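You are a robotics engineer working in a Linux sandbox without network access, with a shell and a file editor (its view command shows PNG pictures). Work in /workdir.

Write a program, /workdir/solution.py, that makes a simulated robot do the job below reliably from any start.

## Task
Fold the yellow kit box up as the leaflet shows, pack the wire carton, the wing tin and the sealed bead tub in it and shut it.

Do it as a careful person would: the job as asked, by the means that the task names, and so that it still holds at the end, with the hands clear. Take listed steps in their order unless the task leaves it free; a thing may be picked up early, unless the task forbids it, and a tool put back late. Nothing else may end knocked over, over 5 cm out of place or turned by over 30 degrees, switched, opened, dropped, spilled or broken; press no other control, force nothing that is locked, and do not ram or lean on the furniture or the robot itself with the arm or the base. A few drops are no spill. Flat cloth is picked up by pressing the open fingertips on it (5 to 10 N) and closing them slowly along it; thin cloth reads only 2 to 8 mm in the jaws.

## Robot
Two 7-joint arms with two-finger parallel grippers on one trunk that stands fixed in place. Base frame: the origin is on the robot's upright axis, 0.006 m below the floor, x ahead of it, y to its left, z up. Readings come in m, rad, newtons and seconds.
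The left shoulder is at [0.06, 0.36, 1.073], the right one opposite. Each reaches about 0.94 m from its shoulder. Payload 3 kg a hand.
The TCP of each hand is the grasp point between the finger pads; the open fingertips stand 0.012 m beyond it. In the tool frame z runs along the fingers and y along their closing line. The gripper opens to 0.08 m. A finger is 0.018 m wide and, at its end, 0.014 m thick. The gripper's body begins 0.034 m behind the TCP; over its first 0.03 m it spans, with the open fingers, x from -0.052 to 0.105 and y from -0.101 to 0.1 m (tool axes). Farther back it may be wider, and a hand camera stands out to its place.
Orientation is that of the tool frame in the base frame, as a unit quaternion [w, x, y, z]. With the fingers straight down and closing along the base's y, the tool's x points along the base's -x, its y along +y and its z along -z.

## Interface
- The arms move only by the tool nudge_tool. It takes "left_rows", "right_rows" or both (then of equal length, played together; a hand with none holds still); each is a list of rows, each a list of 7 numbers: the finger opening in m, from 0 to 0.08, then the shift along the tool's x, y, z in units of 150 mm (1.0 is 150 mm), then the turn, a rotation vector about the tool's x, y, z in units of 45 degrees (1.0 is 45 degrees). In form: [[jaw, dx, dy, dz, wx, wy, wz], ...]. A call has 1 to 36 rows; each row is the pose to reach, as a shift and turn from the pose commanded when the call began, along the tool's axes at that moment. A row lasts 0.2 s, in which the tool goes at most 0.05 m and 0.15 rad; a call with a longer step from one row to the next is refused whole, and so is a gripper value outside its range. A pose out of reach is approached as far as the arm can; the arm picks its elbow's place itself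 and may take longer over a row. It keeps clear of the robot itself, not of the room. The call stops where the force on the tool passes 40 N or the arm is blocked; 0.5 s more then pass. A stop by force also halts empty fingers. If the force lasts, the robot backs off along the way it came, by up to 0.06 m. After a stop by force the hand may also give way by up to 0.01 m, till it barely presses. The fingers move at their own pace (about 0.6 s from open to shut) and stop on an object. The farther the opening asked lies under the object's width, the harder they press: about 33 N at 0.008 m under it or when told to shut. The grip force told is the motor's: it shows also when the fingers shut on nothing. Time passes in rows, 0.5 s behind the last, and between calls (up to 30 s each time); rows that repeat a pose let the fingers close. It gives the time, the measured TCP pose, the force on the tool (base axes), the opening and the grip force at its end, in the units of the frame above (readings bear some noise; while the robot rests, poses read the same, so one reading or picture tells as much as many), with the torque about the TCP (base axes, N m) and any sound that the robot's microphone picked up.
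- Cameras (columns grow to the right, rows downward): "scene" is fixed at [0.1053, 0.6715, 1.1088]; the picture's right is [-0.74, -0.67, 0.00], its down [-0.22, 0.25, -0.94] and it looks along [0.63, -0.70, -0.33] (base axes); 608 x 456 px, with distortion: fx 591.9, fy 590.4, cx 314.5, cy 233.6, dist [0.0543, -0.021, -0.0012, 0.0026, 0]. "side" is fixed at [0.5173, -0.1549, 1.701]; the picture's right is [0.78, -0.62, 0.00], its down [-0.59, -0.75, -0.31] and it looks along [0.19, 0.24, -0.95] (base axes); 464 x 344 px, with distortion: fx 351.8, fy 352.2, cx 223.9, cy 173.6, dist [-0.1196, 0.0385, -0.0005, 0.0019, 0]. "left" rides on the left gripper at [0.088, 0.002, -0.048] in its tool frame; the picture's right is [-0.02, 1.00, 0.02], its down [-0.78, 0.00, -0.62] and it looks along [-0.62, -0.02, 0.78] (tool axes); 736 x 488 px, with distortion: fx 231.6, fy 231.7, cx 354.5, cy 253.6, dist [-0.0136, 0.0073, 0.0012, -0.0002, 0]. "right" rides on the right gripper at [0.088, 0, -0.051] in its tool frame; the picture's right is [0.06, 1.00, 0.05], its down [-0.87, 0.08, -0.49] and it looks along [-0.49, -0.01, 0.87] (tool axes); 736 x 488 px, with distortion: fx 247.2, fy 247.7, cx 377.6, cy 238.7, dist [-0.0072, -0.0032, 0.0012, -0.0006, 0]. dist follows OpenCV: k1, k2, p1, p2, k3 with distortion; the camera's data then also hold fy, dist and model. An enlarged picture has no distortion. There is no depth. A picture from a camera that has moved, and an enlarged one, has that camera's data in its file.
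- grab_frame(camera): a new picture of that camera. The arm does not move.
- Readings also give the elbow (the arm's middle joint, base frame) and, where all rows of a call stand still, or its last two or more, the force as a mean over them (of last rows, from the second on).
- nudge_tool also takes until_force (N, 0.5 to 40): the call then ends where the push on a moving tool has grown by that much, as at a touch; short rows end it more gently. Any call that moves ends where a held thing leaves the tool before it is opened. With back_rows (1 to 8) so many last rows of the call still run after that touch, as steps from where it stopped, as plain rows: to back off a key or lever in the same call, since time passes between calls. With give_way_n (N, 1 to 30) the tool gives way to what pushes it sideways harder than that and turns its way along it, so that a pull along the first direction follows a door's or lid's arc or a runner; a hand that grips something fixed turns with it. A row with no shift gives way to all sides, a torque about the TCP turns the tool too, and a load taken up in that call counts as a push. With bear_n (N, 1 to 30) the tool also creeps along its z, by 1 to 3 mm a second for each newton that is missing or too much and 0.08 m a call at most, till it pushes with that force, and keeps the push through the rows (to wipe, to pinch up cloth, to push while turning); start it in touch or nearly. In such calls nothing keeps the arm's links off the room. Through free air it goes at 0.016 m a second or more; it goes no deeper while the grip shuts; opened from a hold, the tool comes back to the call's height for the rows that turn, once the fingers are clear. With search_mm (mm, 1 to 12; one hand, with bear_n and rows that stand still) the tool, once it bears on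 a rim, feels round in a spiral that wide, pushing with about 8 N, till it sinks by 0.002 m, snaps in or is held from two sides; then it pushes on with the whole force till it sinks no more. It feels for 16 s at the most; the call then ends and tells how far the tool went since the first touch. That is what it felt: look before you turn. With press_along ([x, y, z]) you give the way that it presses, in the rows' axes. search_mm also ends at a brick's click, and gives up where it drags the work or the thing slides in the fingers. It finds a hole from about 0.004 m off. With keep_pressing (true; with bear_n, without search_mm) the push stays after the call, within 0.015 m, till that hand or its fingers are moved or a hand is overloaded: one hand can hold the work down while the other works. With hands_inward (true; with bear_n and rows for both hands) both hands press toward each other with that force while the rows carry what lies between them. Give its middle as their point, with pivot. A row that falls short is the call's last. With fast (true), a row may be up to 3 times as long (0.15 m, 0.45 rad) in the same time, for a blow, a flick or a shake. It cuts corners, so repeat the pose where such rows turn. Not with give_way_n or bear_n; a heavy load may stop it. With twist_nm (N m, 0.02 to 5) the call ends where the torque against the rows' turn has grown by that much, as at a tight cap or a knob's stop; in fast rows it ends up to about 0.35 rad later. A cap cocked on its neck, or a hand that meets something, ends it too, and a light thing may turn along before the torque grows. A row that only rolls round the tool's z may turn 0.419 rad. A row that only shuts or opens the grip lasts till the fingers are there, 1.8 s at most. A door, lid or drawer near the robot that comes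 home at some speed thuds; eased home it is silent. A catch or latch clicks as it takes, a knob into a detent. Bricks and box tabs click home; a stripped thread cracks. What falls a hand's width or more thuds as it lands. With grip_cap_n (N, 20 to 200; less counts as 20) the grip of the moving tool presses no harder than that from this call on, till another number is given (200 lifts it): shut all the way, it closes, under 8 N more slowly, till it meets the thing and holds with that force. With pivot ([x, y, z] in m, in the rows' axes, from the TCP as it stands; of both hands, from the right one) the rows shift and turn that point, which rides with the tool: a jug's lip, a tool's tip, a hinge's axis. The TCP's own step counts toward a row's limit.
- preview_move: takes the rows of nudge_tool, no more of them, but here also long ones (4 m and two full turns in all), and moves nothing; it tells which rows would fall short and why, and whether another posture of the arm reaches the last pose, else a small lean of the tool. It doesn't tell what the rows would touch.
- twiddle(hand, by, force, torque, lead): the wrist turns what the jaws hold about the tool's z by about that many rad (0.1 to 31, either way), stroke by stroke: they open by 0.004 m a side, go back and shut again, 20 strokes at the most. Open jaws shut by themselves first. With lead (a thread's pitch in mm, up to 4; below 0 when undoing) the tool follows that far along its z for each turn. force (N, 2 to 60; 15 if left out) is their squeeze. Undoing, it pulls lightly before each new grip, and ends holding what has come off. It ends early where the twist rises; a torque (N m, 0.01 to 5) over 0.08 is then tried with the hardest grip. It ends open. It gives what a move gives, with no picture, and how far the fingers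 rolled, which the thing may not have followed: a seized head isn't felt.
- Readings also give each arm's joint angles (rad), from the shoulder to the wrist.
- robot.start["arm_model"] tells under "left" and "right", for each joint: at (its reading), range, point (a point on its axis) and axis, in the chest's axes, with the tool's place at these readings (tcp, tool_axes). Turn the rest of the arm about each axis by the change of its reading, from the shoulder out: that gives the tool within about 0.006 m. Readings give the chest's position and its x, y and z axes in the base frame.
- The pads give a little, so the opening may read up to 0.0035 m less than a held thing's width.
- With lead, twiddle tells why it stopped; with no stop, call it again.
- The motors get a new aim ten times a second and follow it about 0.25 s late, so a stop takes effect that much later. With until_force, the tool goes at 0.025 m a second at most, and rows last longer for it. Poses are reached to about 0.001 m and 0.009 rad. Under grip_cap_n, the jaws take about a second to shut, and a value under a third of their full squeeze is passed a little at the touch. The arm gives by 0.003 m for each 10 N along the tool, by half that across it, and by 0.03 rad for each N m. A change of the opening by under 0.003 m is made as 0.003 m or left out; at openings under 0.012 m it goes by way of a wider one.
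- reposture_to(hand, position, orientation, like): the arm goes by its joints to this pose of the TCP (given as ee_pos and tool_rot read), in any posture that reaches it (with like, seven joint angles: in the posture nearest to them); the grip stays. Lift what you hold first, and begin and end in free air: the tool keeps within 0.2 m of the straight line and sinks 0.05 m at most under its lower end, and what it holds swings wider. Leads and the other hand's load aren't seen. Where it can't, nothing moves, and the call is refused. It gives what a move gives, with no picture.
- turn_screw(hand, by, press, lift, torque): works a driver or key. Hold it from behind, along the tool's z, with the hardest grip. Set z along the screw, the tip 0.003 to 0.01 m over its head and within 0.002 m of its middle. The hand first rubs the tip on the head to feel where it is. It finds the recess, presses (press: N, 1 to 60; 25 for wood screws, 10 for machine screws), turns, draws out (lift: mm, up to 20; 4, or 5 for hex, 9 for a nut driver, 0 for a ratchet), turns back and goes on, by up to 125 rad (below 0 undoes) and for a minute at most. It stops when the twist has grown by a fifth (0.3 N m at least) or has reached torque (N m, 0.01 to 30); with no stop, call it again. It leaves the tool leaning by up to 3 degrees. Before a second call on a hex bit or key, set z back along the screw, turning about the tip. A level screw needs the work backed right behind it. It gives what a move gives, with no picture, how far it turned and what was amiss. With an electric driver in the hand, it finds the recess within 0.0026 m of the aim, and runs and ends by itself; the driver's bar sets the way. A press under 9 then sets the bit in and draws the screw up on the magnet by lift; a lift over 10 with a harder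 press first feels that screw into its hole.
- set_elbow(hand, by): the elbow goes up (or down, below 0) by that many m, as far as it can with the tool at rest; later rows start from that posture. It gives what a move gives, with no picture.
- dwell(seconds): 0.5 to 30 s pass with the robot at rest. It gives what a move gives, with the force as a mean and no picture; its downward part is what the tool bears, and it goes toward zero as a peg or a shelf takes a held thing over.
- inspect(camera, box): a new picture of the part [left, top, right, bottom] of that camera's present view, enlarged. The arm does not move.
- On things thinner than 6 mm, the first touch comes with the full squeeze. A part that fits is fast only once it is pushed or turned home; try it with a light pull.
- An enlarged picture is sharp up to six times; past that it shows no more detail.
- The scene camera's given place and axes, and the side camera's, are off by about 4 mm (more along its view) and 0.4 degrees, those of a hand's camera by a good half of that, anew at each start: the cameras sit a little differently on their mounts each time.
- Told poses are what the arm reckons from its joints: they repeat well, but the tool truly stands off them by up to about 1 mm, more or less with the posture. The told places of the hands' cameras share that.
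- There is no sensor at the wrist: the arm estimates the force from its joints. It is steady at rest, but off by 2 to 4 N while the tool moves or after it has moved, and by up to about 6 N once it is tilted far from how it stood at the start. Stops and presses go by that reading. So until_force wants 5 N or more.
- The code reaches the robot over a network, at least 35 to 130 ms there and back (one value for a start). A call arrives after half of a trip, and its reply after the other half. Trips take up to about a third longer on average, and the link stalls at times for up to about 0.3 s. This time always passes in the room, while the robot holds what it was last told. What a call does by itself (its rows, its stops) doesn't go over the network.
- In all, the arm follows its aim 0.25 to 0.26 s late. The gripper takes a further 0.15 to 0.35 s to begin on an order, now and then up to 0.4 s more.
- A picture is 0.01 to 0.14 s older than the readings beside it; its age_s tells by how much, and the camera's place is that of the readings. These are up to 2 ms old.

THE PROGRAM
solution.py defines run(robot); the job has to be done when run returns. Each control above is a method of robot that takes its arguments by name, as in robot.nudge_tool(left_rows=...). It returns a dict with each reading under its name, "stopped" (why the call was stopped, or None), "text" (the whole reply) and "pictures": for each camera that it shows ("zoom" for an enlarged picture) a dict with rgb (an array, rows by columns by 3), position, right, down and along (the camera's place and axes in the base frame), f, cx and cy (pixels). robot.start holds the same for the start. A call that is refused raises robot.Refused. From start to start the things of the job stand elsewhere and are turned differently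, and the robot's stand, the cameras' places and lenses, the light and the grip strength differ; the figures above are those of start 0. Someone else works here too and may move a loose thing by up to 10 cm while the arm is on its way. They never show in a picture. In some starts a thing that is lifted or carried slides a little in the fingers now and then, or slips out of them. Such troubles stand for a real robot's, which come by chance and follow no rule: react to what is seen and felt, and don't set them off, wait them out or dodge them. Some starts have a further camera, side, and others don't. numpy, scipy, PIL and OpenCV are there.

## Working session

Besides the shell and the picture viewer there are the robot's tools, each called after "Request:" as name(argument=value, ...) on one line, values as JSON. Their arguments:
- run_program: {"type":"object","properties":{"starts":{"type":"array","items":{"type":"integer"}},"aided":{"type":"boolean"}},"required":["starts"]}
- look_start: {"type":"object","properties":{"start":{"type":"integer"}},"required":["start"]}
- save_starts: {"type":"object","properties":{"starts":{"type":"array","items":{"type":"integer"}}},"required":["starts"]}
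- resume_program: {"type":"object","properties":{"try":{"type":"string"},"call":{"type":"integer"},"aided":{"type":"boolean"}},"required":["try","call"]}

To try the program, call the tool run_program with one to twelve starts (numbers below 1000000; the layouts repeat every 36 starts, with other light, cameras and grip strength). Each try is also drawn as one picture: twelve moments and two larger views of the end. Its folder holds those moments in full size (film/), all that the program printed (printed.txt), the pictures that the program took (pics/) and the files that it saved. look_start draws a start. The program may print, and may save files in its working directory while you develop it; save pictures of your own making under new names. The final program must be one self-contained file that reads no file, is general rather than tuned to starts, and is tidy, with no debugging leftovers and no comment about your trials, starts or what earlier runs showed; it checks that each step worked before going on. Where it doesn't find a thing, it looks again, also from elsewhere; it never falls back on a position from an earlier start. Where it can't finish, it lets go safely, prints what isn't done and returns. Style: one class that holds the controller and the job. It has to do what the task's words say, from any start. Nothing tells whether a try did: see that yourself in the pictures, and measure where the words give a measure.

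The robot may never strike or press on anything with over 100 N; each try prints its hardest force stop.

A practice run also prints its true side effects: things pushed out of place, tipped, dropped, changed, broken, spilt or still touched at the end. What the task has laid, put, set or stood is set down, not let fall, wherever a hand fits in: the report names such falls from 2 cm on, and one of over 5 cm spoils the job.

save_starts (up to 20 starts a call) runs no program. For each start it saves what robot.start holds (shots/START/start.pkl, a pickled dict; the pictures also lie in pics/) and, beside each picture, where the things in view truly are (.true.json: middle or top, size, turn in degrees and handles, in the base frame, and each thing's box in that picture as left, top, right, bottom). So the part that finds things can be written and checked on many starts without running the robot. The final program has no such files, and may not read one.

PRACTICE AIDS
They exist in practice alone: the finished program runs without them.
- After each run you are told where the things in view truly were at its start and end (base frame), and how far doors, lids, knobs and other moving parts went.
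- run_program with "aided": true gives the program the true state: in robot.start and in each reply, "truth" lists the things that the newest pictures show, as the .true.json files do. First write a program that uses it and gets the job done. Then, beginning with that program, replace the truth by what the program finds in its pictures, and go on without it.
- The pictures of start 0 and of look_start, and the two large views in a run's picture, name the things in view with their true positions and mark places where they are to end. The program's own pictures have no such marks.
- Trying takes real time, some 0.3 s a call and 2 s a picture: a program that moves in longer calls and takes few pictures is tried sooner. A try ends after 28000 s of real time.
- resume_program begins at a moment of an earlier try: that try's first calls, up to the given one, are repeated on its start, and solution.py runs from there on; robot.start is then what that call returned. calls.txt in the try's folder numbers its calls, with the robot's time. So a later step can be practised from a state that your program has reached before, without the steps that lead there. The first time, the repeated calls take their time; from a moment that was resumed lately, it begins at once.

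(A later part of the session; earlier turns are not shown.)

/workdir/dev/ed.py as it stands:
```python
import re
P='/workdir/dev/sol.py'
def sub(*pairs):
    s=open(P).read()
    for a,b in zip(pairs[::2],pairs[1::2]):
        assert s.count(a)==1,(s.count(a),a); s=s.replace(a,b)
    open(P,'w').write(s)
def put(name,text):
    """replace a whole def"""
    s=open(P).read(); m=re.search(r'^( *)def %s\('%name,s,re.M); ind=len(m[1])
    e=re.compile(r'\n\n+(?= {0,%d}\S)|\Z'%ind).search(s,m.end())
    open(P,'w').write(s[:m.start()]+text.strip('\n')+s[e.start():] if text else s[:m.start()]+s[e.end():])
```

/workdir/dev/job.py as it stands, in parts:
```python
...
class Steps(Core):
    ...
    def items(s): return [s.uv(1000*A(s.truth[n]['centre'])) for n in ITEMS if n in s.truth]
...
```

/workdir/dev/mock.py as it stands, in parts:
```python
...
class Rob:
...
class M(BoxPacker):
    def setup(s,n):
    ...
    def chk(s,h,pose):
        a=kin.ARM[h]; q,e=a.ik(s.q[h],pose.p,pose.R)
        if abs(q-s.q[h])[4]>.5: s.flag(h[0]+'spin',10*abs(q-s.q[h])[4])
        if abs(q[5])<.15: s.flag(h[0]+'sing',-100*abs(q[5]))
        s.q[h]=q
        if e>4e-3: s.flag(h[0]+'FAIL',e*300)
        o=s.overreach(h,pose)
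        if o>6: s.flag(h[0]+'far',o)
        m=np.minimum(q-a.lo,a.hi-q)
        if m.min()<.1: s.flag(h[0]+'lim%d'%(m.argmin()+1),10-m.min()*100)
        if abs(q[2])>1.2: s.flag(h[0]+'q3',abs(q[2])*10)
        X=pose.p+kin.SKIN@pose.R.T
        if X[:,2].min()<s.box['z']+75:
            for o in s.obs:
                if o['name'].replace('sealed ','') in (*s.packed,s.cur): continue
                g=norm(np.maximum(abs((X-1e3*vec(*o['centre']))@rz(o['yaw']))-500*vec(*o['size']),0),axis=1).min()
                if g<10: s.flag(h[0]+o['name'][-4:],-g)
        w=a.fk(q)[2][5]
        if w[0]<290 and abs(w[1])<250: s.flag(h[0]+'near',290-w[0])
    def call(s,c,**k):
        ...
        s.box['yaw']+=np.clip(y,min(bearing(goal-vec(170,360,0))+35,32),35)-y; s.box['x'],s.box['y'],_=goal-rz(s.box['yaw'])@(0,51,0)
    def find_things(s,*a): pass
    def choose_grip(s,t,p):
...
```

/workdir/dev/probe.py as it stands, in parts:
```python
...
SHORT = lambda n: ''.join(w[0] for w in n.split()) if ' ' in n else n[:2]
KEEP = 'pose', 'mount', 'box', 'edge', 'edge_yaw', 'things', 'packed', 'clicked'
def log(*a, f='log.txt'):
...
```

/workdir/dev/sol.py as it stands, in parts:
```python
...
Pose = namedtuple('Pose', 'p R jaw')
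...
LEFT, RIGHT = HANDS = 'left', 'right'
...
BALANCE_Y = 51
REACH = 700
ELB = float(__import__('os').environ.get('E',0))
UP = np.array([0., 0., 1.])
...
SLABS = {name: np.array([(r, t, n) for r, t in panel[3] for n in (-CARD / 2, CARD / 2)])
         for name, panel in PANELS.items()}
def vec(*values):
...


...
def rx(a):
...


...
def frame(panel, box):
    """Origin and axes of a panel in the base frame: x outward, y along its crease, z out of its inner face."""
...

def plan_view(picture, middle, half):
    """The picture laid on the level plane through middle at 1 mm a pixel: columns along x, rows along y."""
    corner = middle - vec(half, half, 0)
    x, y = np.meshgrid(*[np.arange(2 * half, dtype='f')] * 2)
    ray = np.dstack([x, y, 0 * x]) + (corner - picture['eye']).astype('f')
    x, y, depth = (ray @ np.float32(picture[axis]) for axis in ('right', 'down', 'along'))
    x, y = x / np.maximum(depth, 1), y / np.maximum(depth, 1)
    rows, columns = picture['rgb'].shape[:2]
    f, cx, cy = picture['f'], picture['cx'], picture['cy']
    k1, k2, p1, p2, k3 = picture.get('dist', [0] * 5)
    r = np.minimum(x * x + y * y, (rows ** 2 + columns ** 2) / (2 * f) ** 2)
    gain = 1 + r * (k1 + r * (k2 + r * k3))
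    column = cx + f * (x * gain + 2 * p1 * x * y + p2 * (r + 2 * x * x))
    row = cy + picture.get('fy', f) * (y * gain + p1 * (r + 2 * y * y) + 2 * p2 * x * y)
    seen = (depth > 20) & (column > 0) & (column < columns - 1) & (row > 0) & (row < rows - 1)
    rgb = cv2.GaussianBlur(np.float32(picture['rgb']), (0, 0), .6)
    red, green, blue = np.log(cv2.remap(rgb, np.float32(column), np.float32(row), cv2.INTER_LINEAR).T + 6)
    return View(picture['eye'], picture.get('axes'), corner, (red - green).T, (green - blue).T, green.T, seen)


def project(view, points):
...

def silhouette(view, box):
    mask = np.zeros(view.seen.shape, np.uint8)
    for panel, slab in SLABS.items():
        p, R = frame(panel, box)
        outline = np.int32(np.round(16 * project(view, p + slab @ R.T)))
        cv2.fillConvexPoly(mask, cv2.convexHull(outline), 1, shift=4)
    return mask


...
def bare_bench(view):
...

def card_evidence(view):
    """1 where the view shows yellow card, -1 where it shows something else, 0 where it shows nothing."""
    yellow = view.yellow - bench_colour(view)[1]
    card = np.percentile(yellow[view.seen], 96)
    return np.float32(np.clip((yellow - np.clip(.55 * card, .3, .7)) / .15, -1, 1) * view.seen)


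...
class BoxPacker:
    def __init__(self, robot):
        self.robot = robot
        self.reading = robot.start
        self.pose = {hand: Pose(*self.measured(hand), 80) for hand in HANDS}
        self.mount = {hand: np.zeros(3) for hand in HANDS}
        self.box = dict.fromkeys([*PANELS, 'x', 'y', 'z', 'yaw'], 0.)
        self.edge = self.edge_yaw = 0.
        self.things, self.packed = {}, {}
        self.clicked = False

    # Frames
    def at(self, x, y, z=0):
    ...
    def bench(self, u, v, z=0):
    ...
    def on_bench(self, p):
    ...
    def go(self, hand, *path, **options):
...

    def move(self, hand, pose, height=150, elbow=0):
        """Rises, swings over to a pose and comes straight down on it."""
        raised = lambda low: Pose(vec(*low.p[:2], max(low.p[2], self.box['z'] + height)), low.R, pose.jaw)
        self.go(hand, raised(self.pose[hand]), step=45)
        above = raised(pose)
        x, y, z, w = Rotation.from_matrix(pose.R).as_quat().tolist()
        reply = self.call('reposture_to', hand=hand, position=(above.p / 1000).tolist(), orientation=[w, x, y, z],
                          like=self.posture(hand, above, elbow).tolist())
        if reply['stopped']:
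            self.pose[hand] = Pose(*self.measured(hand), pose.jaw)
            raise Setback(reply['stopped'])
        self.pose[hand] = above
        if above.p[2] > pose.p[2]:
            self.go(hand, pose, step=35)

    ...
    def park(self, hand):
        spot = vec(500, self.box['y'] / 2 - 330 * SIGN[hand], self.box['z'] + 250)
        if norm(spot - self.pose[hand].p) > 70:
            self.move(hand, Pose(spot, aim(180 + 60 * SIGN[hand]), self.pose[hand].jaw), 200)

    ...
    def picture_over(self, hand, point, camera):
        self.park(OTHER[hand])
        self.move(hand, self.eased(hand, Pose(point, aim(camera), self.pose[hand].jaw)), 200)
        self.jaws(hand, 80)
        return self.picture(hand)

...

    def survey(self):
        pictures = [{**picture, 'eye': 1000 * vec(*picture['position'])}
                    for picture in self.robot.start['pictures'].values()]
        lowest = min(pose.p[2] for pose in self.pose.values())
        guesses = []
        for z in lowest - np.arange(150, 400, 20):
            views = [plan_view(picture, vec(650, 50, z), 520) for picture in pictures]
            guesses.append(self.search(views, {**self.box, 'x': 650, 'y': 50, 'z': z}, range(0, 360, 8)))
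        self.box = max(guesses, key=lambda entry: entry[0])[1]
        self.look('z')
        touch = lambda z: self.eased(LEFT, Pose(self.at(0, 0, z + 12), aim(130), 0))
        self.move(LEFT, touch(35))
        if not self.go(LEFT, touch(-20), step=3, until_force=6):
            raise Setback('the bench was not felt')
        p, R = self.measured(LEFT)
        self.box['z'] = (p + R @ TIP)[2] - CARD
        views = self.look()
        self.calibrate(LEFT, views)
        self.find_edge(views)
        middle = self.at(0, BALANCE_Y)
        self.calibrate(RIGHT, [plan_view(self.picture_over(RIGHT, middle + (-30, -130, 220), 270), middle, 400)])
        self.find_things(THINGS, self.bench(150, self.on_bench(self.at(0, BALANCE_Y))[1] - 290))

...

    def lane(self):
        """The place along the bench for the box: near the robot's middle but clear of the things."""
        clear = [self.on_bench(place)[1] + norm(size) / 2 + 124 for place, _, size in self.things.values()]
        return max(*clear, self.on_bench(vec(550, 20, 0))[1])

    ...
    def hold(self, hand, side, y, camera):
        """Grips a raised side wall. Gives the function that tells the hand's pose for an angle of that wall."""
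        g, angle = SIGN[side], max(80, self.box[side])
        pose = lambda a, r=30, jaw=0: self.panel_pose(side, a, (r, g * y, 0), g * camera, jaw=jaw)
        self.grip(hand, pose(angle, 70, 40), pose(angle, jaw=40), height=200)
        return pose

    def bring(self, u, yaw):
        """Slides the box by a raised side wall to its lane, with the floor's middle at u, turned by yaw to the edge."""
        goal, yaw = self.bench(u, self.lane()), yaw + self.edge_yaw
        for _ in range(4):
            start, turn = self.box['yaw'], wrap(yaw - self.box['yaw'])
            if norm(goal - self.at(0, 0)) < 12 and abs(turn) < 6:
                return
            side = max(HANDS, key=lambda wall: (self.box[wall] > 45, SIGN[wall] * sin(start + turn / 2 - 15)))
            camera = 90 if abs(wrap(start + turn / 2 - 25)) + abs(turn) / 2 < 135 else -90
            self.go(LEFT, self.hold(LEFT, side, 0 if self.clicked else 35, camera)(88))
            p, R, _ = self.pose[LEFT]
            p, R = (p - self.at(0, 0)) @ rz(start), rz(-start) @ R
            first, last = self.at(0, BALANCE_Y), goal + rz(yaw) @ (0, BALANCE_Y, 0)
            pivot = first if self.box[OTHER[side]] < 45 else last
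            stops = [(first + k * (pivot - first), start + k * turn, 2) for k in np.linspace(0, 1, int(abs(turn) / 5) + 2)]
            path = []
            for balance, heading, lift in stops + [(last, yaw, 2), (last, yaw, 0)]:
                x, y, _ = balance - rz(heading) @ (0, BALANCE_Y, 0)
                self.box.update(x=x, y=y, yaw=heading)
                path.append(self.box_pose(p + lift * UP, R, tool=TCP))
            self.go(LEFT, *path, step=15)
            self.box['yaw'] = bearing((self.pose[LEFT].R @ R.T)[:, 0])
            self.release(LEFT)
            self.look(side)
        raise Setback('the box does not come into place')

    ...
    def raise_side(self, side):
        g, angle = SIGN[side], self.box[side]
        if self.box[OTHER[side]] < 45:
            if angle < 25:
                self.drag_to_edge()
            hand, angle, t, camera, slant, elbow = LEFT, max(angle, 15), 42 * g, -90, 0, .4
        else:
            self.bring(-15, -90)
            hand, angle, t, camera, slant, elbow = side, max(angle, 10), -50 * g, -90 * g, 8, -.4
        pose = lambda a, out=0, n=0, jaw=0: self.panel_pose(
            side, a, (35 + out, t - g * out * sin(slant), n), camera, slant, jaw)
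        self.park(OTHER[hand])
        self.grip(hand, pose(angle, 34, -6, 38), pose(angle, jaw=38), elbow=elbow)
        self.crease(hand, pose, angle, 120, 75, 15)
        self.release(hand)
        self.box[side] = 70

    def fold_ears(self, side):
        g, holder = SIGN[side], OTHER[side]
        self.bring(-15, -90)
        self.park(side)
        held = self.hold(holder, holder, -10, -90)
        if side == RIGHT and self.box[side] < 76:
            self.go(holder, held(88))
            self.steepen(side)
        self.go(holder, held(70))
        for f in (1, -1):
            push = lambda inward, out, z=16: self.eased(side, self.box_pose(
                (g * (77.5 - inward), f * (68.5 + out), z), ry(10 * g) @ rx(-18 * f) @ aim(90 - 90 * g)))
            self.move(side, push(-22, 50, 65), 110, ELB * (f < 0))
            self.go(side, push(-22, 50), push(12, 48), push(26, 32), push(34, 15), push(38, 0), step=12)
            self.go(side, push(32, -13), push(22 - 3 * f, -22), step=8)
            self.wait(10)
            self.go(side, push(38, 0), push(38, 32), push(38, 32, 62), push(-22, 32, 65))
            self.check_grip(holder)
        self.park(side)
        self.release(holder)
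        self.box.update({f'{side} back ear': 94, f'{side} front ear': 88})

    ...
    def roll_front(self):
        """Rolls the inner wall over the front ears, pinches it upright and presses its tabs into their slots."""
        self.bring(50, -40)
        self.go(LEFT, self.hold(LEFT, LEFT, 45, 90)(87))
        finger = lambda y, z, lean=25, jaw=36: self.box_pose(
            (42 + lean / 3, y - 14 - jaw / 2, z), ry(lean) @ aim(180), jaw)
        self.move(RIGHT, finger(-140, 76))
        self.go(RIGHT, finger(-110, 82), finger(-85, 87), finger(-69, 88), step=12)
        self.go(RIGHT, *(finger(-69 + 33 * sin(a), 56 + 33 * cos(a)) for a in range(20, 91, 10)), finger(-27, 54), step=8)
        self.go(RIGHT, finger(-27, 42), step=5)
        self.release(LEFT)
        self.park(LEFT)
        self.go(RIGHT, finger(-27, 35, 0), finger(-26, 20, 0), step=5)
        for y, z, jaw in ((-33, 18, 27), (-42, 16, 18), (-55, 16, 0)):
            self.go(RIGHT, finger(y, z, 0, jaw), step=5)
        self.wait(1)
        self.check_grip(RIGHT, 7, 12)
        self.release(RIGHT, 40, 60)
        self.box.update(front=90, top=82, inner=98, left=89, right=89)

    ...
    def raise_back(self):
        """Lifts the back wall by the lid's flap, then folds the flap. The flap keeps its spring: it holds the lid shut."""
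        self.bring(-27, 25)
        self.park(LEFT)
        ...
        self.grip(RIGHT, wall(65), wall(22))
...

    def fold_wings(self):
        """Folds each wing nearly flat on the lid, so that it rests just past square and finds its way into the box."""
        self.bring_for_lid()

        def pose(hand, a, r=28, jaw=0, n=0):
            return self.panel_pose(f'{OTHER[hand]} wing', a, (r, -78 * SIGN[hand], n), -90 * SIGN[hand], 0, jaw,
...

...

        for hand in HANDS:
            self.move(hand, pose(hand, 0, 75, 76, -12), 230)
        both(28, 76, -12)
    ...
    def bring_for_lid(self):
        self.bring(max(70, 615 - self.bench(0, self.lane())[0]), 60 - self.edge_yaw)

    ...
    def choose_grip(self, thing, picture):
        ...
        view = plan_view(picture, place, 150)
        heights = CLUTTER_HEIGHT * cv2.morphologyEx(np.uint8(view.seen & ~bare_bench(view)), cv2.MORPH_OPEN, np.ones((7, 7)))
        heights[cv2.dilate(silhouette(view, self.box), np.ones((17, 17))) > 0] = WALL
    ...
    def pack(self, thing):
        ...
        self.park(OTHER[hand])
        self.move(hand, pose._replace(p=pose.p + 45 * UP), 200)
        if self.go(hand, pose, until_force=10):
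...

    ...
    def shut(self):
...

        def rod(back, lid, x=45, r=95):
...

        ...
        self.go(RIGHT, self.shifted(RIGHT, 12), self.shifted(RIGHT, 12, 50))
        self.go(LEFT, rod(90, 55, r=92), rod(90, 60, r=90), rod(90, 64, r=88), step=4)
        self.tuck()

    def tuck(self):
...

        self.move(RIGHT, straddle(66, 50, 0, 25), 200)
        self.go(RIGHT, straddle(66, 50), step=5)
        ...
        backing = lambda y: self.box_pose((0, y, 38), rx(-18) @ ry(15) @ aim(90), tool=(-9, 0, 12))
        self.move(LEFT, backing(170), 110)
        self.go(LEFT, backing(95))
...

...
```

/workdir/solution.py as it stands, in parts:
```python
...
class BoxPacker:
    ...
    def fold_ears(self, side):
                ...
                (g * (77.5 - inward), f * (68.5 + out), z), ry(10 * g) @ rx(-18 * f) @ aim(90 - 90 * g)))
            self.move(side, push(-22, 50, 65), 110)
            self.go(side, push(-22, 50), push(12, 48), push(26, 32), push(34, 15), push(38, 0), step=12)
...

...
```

```bash
cd /workdir/dev && python3 - <<'EOF'
from ed import *
sub(", 110, ELB * (f < 0))",", 110)","def bring(self, u, yaw):","def bring(self, u, yaw, margin=124):","goal, yaw = self.bench(u, self.lane()),","goal, yaw = self.bench(u, self.lane(margin)),",
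"def lane(self):","def lane(self, margin=124):","norm(size) / 2 + 124 for","norm(size) / 2 + margin for",
"""        self.bring(-15, -90)
        self.park(side)""","""        self.bring(*ELB)
        self.park(side)""","ELB = float(__import__('os').environ.get('E',0))","ELB = eval(__import__('os').environ.get('E','0'))")
EOF
for e in 50,-40,160 60,-60,150 110,-40,160; do echo; echo E=$e; E=$e G='ears|steep|hold' python3 mock.py 0 1 4 6 7 11 12 15 16; done; python3 - <<'EOF'
import pickle,numpy as np
from mock import *
print()
for n in range(20):
    m=M(Rob()); m.setup(n); v0=m.on_bench(vec(550,20,0))[1]
    print(n,*[tuple(int(a) for a in m.on_bench(p)-(0,v0)) for p,_,_ in m.things.values()],'punch',max((m.on_bench(1e3*vec(*o['centre']))[1]-v0).round() for o in m.obs if 'round' in o['name']),end='; ')
EOF
```

```text
E=50,-40,160
[0] hold:lsing=-12 steepen:rFAIL=10 steepen:rfar=25 steepen:gap=-9 ears:lsing=-3 ears:rfar=24 ears:rFAIL=139 ears:rlim2=10 ears:rlim4=8 [1] hold:lsing=-6 hold:rFAIL=26 hold:rfar=56 hold:rlim4=3 ears:rFAIL=69 ears:rfar=116 ears:rlim4=3 steepen:rFAIL=74 steepen:rfar=122 steepen:rlim4=1 steepen:gap=-9 ears:lsing=-4 ears:gap=0 [4] hold:lsing=-11 steepen:rfar=19 steepen:gap=-9 ears:lsing=0 ears:rfar=12 [6] hold:lsing=-1 hold:rfar=7 ears:rfar=68 steepen:rFAIL=36 steepen:rfar=70 steepen:rlim4=2 steepen:gap=-9 ears:lsing=-3 ears:llim6=2 ears:rFAIL=34 ears:rlim4=3 ears:gap=-1 ears:lq3=12 [7] hold:lsing=-2 steepen:gap=-9 ears:lsing=-8 [11] hold:lsing=-8 steepen:gap=-9 ears:lsing=-3 [12] steepen:gap=-9 ears:lsing=-4 [15] hold:lsing=-1 steepen:rFAIL=19 steepen:rfar=42 steepen:rlim4=3 steepen:gap=-9 ears:lsing=-7 ears:rFAIL=17 ears:rfar=35 ears:gap=-10 ears:runch=-3 [16] hold:lsing=-5 steepen:gap=-9 ears:lsing=-7 
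E=60,-60,150
[0] ears:lsing=-4 steepen:gap=-9 ears:rsing=-1 [1] hold:lsing=-10 hold:rfar=19 ears:rfar=83 ears:lsing=-5 steepen:rFAIL=37 steepen:rfar=73 steepen:rlim4=2 steepen:gap=-9 ears:rFAIL=47 ears:rlim4=2 [4] steepen:gap=-9 ears:lsing=0 ears:rsing=-12 [6] hold:lsing=-1 ears:rrton=-8 ears:lsing=-2 steepen:rfar=22 steepen:rFAIL=6 steepen:gap=-9 ears:rfar=33 ears:rFAIL=65 ears:rlim4=10 ears:rsing=-10 [7] hold:lsing=-6 ears:lsing=0 steepen:gap=-9 ears:rsing=0 [11] hold:lsing=-12 ears:lsing=0 steepen:gap=-9 ears:rsing=0 [12] ears:lsing=-6 steepen:gap=-9 ears:rsing=-2 [15] hold:lsing=-6 ears:rrton=-9 ears:lsing=0 steepen:gap=-9 ears:rsing=-8 [16] hold:lsing=-7 steepen:gap=-9 ears:lsing=-3 ears:rsing=-2 
E=110,-40,160
[0] hold:rfar=11 ears:rfar=70 ears:rFAIL=41 steepen:rFAIL=46 steepen:rfar=75 steepen:rlim4=1 steepen:gap=-9 ears:lsing=-1 ears:rlim4=3 ears:rlim2=3 ears:gap=0 ears:rrton=-4 [1] hold:lsing=-10 hold:rFAIL=66 hold:rfar=106 hold:rlim4=2 ears:rFAIL=110 ears:rfar=167 ears:rlim4=2 steepen:rFAIL=114 steepen:rfar=173 steepen:rlim4=1 steepen:gap=-9 ears:lsing=-1 ears:rlim2=1 ears:gap=0 ears:r tub=-2 ears:r tin=-1 [4] hold:rfar=7 ears:rfar=67 ears:rFAIL=55 ears:rlim4=10 steepen:rFAIL=47 steepen:rfar=75 steepen:rlim4=1 steepen:gap=-9 ears:lsing=-2 ears:rlim2=10 ears:gap=-2 ears:r tub=-1 [6] hold:lsing=-1 hold:rFAIL=26 hold:rfar=56 hold:rlim4=2 ears:rFAIL=67 ears:rfar=114 ears:rlim4=3 steepen:rFAIL=72 steepen:rfar=119 steepen:rlim4=1 steepen:gap=-9 ears:lsing=-5 ears:gap=0 [7] hold:lsing=-6 steepen:rFAIL=24 steepen:rfar=50 steepen:rlim4=3 steepen:gap=-9 ears:lsing=-3 ears:rFAIL=37 ears:rfar=48 ears:rlim4=3 ears:rlim2=10 ears:gap=-2 ears:r tub=-4 [11] hold:lsing=-12 steepen:rFAIL=9 steepen:rfar=27 steepen:rlim4=10 steepen:gap=-9 ears:lsing=-4 ears:rfar=20 ears:r tin=-6 [12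] ears:rfar=50 steepen:rFAIL=31 steepen:rfar=56 steepen:rlim4=3 steepen:gap=-9 ears:lsing=-2 ears:rFAIL=26 ears:rlim4=3 ears:rlim2=4 ears:gap=-5 ears:rrton=-6 [15] hold:lsing=-6 hold:rFAIL=10 hold:rfar=26 hold:rlim4=2 ears:rFAIL=54 ears:rfar=88 steepen:rFAIL=60 steepen:rfar=94 steepen:rlim4=0 steepen:gap=-9 ears:lsing=-1 ears:rlim4=2 ears:rlim2=4 ears:gap=0 ears:runch=-1 ears:rtand=-6 ears:r tub=-2 [16] hold:lsing=-7 steepen:rfar=9 steepen:gap=-9 ears:lsing=-3 ears:r tub=-2 
0 (86, -76) (305, -77) (206, -107) punch -225.0; 1 (187, 4) (74, 38) (56, -50) punch -102.0; 2 (263, -254) (182, -247) (97, -258) punch -354.0; 3 (222, -150) (80, -63) (125, -139) punch -234.0; 4 (158, -197) (288, -146) (37, -153) punch -263.0; 5 (196, -121) (60, -96) (268, -132) punch -214.0; 6 (143, 35) (279, -42) (231, 53) punch -124.0; 7 (195, -173) (103, -169) (58, -67) punch -247.0; 8 (200, -163) (72, -184) (326, -183) punch -298.0; 9 (258, -182) (52, -146) (190, -167) punch -255.0; 10 (261, -98) (152, -196) (48, -139) punch -280.0; 11 (265, -176) (61, -161) (194, -143) punch -262.0; 12 (81, -152) (144, -232) (278, -203) punch -339.0; 13 (172, -94) (104, -94) (34, -62) punch -193.0; 14 (53, -78) (204, -163) (122, -96) punch -241.0; 15 (191, -62) (284, -67) (71, -63) punch -146.0; 16 (230, -165) (149, -183) (51, -159) punch -281.0; 17 (276, -105) (146, -91) (49, -71) punch -218.0; 18 (300, -290) (21, -256) (229, -290) punch -364.0; 19 (143, -155) (244, -129) (119, -74) punch -237.0; 
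```

```bash
cd /workdir/dev && python3 - <<'EOF'
from ed import *
sub("def bring(self, u, yaw, margin=124):","def bring(self, u, yaw):","self.lane(margin)","self.lane()",
"def lane(self, margin=124):","def lane(self):",
"""        clear = [self.on_bench(place)[1] + norm(size) / 2 + margin for place, _, size in self.things.values()]""",
"""        clear = [self.on_bench(place)[1] + norm(size) / 2 + (100 if thing in self.packed else 124)
                 for thing, (place, _, size) in self.things.items()]""",
"self.bring(*ELB)","self.bring(-15, -90)","\nELB = eval(__import__('os').environ.get('E','0'))","",
"rx(-18 * f)","rx(-7 - 11 * f)","self.bring(-27, 25)","self.bring(48, 27)",
"self.move(side, push(-22, 50, 65), 110)","self.move(side, push(-22, 50, 65))",
"pose(angle, jaw=40), height=200)","pose(angle, jaw=40))",
"self.pose[hand].jaw)), 200)","self.pose[hand].jaw)))","self.pose[hand].jaw), 200)","self.pose[hand].jaw))",
"76, -12), 230)","76, -12))","45 * UP), 200)","45 * UP))","0, 25), 200)","0, 25))",
"        self.move(LEFT, backing(170), 110)","        self.park(LEFT)\n        self.move(LEFT, backing(170))",
"def move(self, hand, pose, height=150, elbow=0):","def move(self, hand, pose, elbow=0):",
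"""        \"\"\"Rises, swings over to a pose and comes straight down on it.\"\"\"
        raised = lambda low: Pose(vec(*low.p[:2], max(low.p[2], self.box['z'] + height)), low.R, pose.jaw)
        self.go(hand, raised(self.pose[hand]), step=45)
""","""        \"\"\"Rises over the box's highest panel, swings over to a pose and comes straight down on it.\"\"\"
        height = max(slab[:, 2].max() for slab in slabs(self.box)) + 62
        raised = lambda low: Pose(vec(*low.p[:2], max(low.p[2], height)), low.R, pose.jaw)
        if self.pose[hand].p[2] < height or self.pose[hand].jaw != pose.jaw:
            self.go(hand, raised(self.pose[hand]), step=45)
""",
"""    for panel, slab in SLABS.items():
        p, R = frame(panel, box)
        outline = np.int32(np.round(16 * project(view, p + slab @ R.T)))
""","""    for slab in slabs(box):
        outline = np.int32(np.round(16 * project(view, slab)))
""","def plan_view(","""def slabs(box):
    \"\"\"The corners of every panel, in the base frame.\"\"\"
    for panel, slab in SLABS.items():
        p, R = frame(panel, box)
        yield p + slab @ R.T


def plan_view(""",
"rod(90, 64, r=88), step=4)\n","rod(90, 64, r=88), step=4)\n        self.box.update(back=90, lid=64)\n")
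EOF
sed -i 's/if abs(q\[5\])<.15/if abs(q[5])<.08/; s/if w\[0\]<290/if w[0]<215/; s/if g<12/if g<8/' mock.py; G='^(?!pack:.unch)' python3 mock.py
```

```text
[0] ears:lsing=-8 ears:rsing=-7 wings:rlim5=4 both:rlim5=4 [1] ears:lsing=-6 ears:r tin=-6 wings:rlim5=6 wings:rfar=21 wings:rsing=-5 wings:rq3=13 wings:rlim2=10 wings:rFAIL=112 both:rFAIL=104 both:rlim2=10 both:rq3=12 park:rFAIL=124 park:rlim2=10 park:rq3=14 tuck:rfar=9 [2] ears:lsing=-4 ears:rsing=0 [3] ears:lsing=-5 ears:rsing=-6 wings:rlim5=6 both:rlim5=6 park:rlim5=2 [4] ears:lsing=0 ears:rsing=-7 back:r tub=-8 [5] hold:lsing=-7 ears:lsing=0 ears:rsing=-1 both:rlim5=3 wings:rlim5=3 [6] hold:lsing=-1 ears:llim4=7 ears:lq3=19 park:llim4=2 park:lq3=14 ears:r tub=-7 wings:rlim5=8 wings:rq3=27 wings:rsing=-8 wings:rlim2=10 wings:rFAIL=1019 wings:rlim6=10 wings:rspin=8 wings:rfar=13 wings:rlim4=10 wings:rlim1=10 both:rFAIL=938 both:rlim1=10 both:rq3=18 park:rFAIL=907 park:rlim1=10 park:rq3=18 [7] hold:lsing=-6 ears:lsing=-4 ears:rsing=0 wings:rlim5=7 both:rlim5=7 park:rlim5=1 [8] ears:lsing=-2 ears:rsing=-6 pack:rfar=11 wings:lfar=6 [9] ears:lsing=-1 ears:rsing=0 [10] ears:lsing=-1 ears:rsing=-3 hold:lsing=-8 back:r tub=-9 wings:rlim5=4 both:rlim5=4 [11] ears:lsing=0 ears:r tub=-7 ears:rsing=0 [12] ears:lsing=-6 ears:rsing=-1 [13] ears:rsing=-6 pack:rrton=-7 wings:rlim5=6 both:rlim5=7 park:rlim5=0 [14] ears:lsing=-6 ears:rsing=-1 wings:rlim5=5 both:rlim5=6 [15] hold:lsing=-6 ears:lsing=0 steepen:runch=-10 ears:rrton=-9 ears:rsing=-6 back:r tub=-9 wings:rlim5=6 both:rlim5=0 park:rlim5=1 shut:runch=0 [16] hold:lsing=-8 ears:lsing=-1 ears:rsing=0 back:r tub=-9 back:lspin=5 [17] ears:lsing=-2 back:r tub=-10 wings:rlim5=6 both:rlim5=6 park:rlim5=2 [18] ears:lsing=-3 ears:rsing=-1 [19] ears:lsing=-3 ears:rsing=-3 wings:rlim5=6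 both:rlim5=7 park:rlim5=0 
```

```bash
cd /workdir/dev && cp sol.py sol0.py && python3 - <<'EOF'
from ed import *
sub("REACH = 700","REACH = 700\nELB = eval(__import__('os').environ.get('E','0'))","max(70, 615 - self.bench(0, self.lane())[0]), 60 -","max(ELB[2], 615 - self.bench(0, self.lane())[0]), ELB[0] -","76, -12))","76, -12), ELB[1] * (hand == RIGHT))")
EOF
for e in 60,-.5,70 60,.5,70 75,0,70 90,0,75 45,0,60 30,0,50; do echo; echo E=$e; E=$e G='^(wings|fold_wings|both|shut|tuck):(?!.sing|.q3|.lim[12])' python3 mock.py 0 1 6 7 8 15 16; done; cp sol0.py sol.py
```

```text
E=60,-.5,70
[0] wings:rlim5=10 wings:rFAIL=2 both:rlim5=10 [1] wings:rlim5=6 wings:rFAIL=112 wings:rfar=21 both:rFAIL=104 tuck:rfar=9 [6] wings:rlim5=8 wings:rFAIL=1045 wings:rlim6=10 wings:rspin=9 wings:rlim3=10 wings:rfar=13 wings:rlim4=10 wings:rnear=564 both:rFAIL=938 [7] wings:rlim5=10 wings:rFAIL=2 both:rlim5=10 [8] both:rlim5=5 wings:lfar=6 wings:rlim5=5 [15] wings:rlim5=7 both:rlim5=5 shut:runch=0 [16] wings:rlim5=9 both:rlim5=9 
E=60,.5,70
[0]  [1] wings:rlim5=5 wings:rFAIL=112 wings:rfar=21 both:rFAIL=104 tuck:rfar=9 [6] wings:rlim5=10 wings:rFAIL=445 wings:rlim6=10 wings:rspin=8 wings:rfar=13 [7] wings:rlim5=2 [8] wings:lfar=6 [15] wings:rlim5=5 shut:runch=0 [16]  
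E=75,0,70
[0]  [1] wings:rfar=44 wings:rspin=14 wings:rFAIL=1333 wings:rlim4=10 wings:rnear=918 both:rspin=19 both:rFAIL=1191 tuck:rfar=44 tuck:rFAIL=132 tuck:rlim4=10 [6] wings:rfar=36 wings:rspin=10 wings:rFAIL=51 both:rFAIL=16 tuck:rfar=34 tuck:rFAIL=146 tuck:rlim4=10 [7]  [8]  [15] shut:runch=0 [16]  
E=90,0,75
[0] tuck:rfar=7 [1] wings:rfar=71 wings:rspin=8 wings:rFAIL=40 tuck:rFAIL=118 tuck:rfar=82 tuck:rlim4=5 [6] wings:rfar=59 wings:rFAIL=34 tuck:rfar=69 tuck:rFAIL=38 [7] tuck:lspin=6 tuck:llim6=9 [8]  [15] shut:runch=0 tuck:lspin=6 tuck:rfar=7 [16]  
E=45,0,60
[0] wings:rlim5=10 wings:lFAIL=7 wings:lfar=26 wings:llim4=3 wings:rFAIL=291 wings:rnear=76 shut:rlim5=8 tuck:rlim5=5 tuck:lfar=38 tuck:lspin=8 tuck:lFAIL=19 [1] wings:lfar=41 wings:lspin=7 wings:lFAIL=22 wings:rlim5=10 both:lfar=16 both:rlim5=10 wings:rFAIL=304 shut:rlim5=10 shut:rFAIL=46 shut:lfar=10 tuck:rFAIL=48 tuck:rlim5=10 tuck:lfar=59 tuck:lspin=8 tuck:lFAIL=40 [6] wings:lfar=31 wings:rlim5=10 both:lFAIL=71 both:lfar=9 both:rlim5=7 wings:lFAIL=297 wings:llim4=10 wings:rFAIL=299 shut:rlim5=10 shut:rFAIL=57 tuck:rFAIL=60 tuck:rlim5=10 tuck:lfar=49 tuck:lFAIL=32 [7] wings:rlim5=10 wings:lfar=26 wings:lFAIL=7 wings:llim4=3 wings:rFAIL=300 wings:rnear=76 shut:rlim5=10 tuck:rlim5=7 tuck:lfar=40 tuck:lspin=9 tuck:lFAIL=21 [8] wings:rnear=77 wings:lfar=50 wings:llim4=10 wings:lFAIL=139 wings:rFAIL=290 both:lFAIL=114 shut:lfar=19 tuck:lfar=56 tuck:lFAIL=40 [15] wings:rlim5=10 wings:lfar=25 wings:lFAIL=143 wings:rFAIL=302 wings:rnear=76 both:lFAIL=141 shut:rlim5=10 shut:rFAIL=7 tuck:rlim5=10 tuck:lfar=40 tuck:lspin=8 tuck:lFAIL=20 [16] wings:rnear=94 both:rnear=83 wings:lfar=33 wings:lFAIL=183 wings:rFAIL=283 wings:rlim5=9 both:lFAIL=130 tuck:lfar=40 tuck:lspin=9 tuck:lFAIL=26 
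E=30,0,50
[0] wings:lFAIL=69 wings:lfar=89 both:lFAIL=46 both:lfar=65 wings:llim4=2 wings:rFAIL=275 wings:rlim5=10 wings:rnear=78 both:lspin=8 shut:rlim5=10 shut:rFAIL=42 shut:lfar=56 shut:lspin=10 shut:lFAIL=76 shut:llim4=10 tuck:rFAIL=31 tuck:rlim5=10 tuck:lFAIL=87 tuck:lfar=107 [1] wings:lFAIL=248 wings:lfar=100 both:lFAIL=68 both:lfar=89 wings:llim4=10 wings:rlim5=10 wings:rFAIL=1249 wings:rlim6=10 wings:rspin=6 wings:rlim4=10 both:rFAIL=1035 shut:lFAIL=46 shut:lfar=52 shut:llim4=10 shut:lspin=6 tuck:lFAIL=90 tuck:lfar=108 [6] wings:lFAIL=255 wings:lfar=101 both:lFAIL=69 both:lfar=90 wings:llim4=10 wings:lspin=7 wings:rlim5=10 wings:rFAIL=1385 wings:rlim6=10 wings:rspin=8 both:rFAIL=1045 shut:lFAIL=48 shut:lfar=51 shut:llim4=10 shut:lspin=6 tuck:lFAIL=93 tuck:lfar=107 [7] wings:lFAIL=71 wings:lfar=90 both:lFAIL=50 both:lfar=69 wings:llim4=0 wings:rlim5=10 wings:rFAIL=282 wings:rnear=76 both:lspin=10 shut:rlim5=10 shut:rFAIL=41 shut:lfar=58 shut:lFAIL=76 shut:llim4=10 shut:lspin=7 tuck:rFAIL=29 tuck:rlim5=10 tuck:lFAIL=91 tuck:lfar=108 [8] wings:lFAIL=83 wings:lfar=106 both:lFAIL=55 both:lfar=74 wings:llim4=1 wings:rlim5=10 wings:rFAIL=266 both:lspin=6 shut:rlim5=10 shut:rFAIL=64 shut:lfar=73 shut:lFAIL=85 shut:llim4=10 shut:lspin=5 tuck:rFAIL=58 tuck:rlim5=10 tuck:lFAIL=107 tuck:lfar=123 [15] wings:lFAIL=185 wings:lfar=90 both:lFAIL=52 both:lfar=71 wings:llim4=10 wings:rlim5=10 wings:rFAIL=285 both:lspin=9 shut:rlim5=10 shut:rFAIL=28 shut:lfar=55 shut:lspin=5 shut:lFAIL=42 tuck:rFAIL=15 tuck:rlim5=10 tuck:lFAIL=93 tuck:lfar=107 [16] wings:lFAIL=140 wings:lfar=95 both:lFAIL=42 both:lfar=62 wings:llim4=10 wings:rlim5=10 wings:rFAIL=265 wings:rnear=81 shut:rlim5=10 shut:rFAIL=72 shut:lfar=64 shut:lspin=6 shut:lFAIL=43 tuck:rFAIL=68 tuck:rlim5=10 tuck:lFAIL=92 tuck:lfar=112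 
```

```bash
cd /workdir/dev && python3 - <<'EOF'
from ed import *
put('lane','''
    def lane(self, room=0):
        """The place along the bench for the box: near the robot's middle but clear of the things and the clutter."""
        clear = [self.on_bench(place)[1] + norm(size) / 2 + 124
                 for thing, (place, _, size) in self.things.items() if thing not in self.packed]
        return max(*clear, self.clutter + room, self.on_bench(vec(550, 20, 0))[1])
''')
put('bring_for_lid','''
    def bring_for_lid(self, room=0):
        self.bring(max(70, 615 - self.bench(0, self.lane(room))[0]), 66 - self.edge_yaw, room)
''')
sub("def bring(self, u, yaw):","def bring(self, u, yaw, room=0):","self.bench(u, self.lane()),","self.bench(u, self.lane(room)),",
"        self.things, self.packed = {}, {}\n","        self.things, self.packed = {}, {}\n        self.clutter = -np.inf\n",
"""into the box.\"\"\"
        self.bring_for_lid()""","""into the box.\"\"\"
        self.find_clutter()
        self.bring_for_lid(150)""",
"""        self.bring_for_lid()
        self.park(LEFT)
        thumb""","""        self.bring_for_lid(220)
        self.park(LEFT)
        thumb""","76, -12))","76, -12), .5 * (hand == RIGHT))",
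"    def survey(self):",'''    def find_clutter(self):
        """Finds how near the other things on the bench come to the box from the right."""
        v = self.on_bench(self.at(0, 0))[1]
        middle = self.bench(130, v - 230)
        view = plan_view(self.picture_over(RIGHT, middle + 230 * UP, 270), middle, 200)
        rows, columns = np.nonzero(occupied(view))
        points = self.on_bench(view.corner + np.c_[columns, rows, 0 * rows])
        self.clutter = max(points[(abs(points[:, 0] - 135) < 120) & (points[:, 1] < v - 125), 1], default=-np.inf)

    def survey(self):''',
"def card_evidence(view):",'''def occupied(view):
    return cv2.morphologyEx(np.uint8(view.seen & ~bare_bench(view)), cv2.MORPH_OPEN, np.ones((7, 7)))


def card_evidence(view):''',
"CLUTTER_HEIGHT * cv2.morphologyEx(np.uint8(view.seen & ~bare_bench(view)), cv2.MORPH_OPEN, np.ones((7, 7)))","CLUTTER_HEIGHT * occupied(view)")
s=open('mock.py').read()
s=s.replace("    def find_things(s","    def find_clutter(s): s.clutter=20+max(s.on_bench(1e3*vec(*o['centre']))[1] for o in s.obs if 'round' in o['name'])\n    def find_things(s")
open('mock.py','w').write(s)
EOF
sed -i "s/'packed', 'clicked'/'packed', 'clicked', 'clutter'/" probe.py
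G='^(fold_wings|both|shut|tuck|bring|pack):(?!.sing|.q3|.lim[12]|.unch)|shut:.unch' python3 mock.py; cd ..; dev/B truth; echo
```

```text
[0] shut:runch=-8 [1] tuck:rfar=9 [2]  [3] shut:runch=0 [4]  [5] shut:runch=0 [6] shut:runch=-3 [7] shut:runch=-8 [8] pack:rfar=11 [9] shut:runch=-10 [10]  [11]  [12]  [13] shut:runch=-5 [14] shut:runch=0 [15] shut:runch=0 [16]  [17] shut:runch=0 [18]  [19] shut:runch=-5 
```

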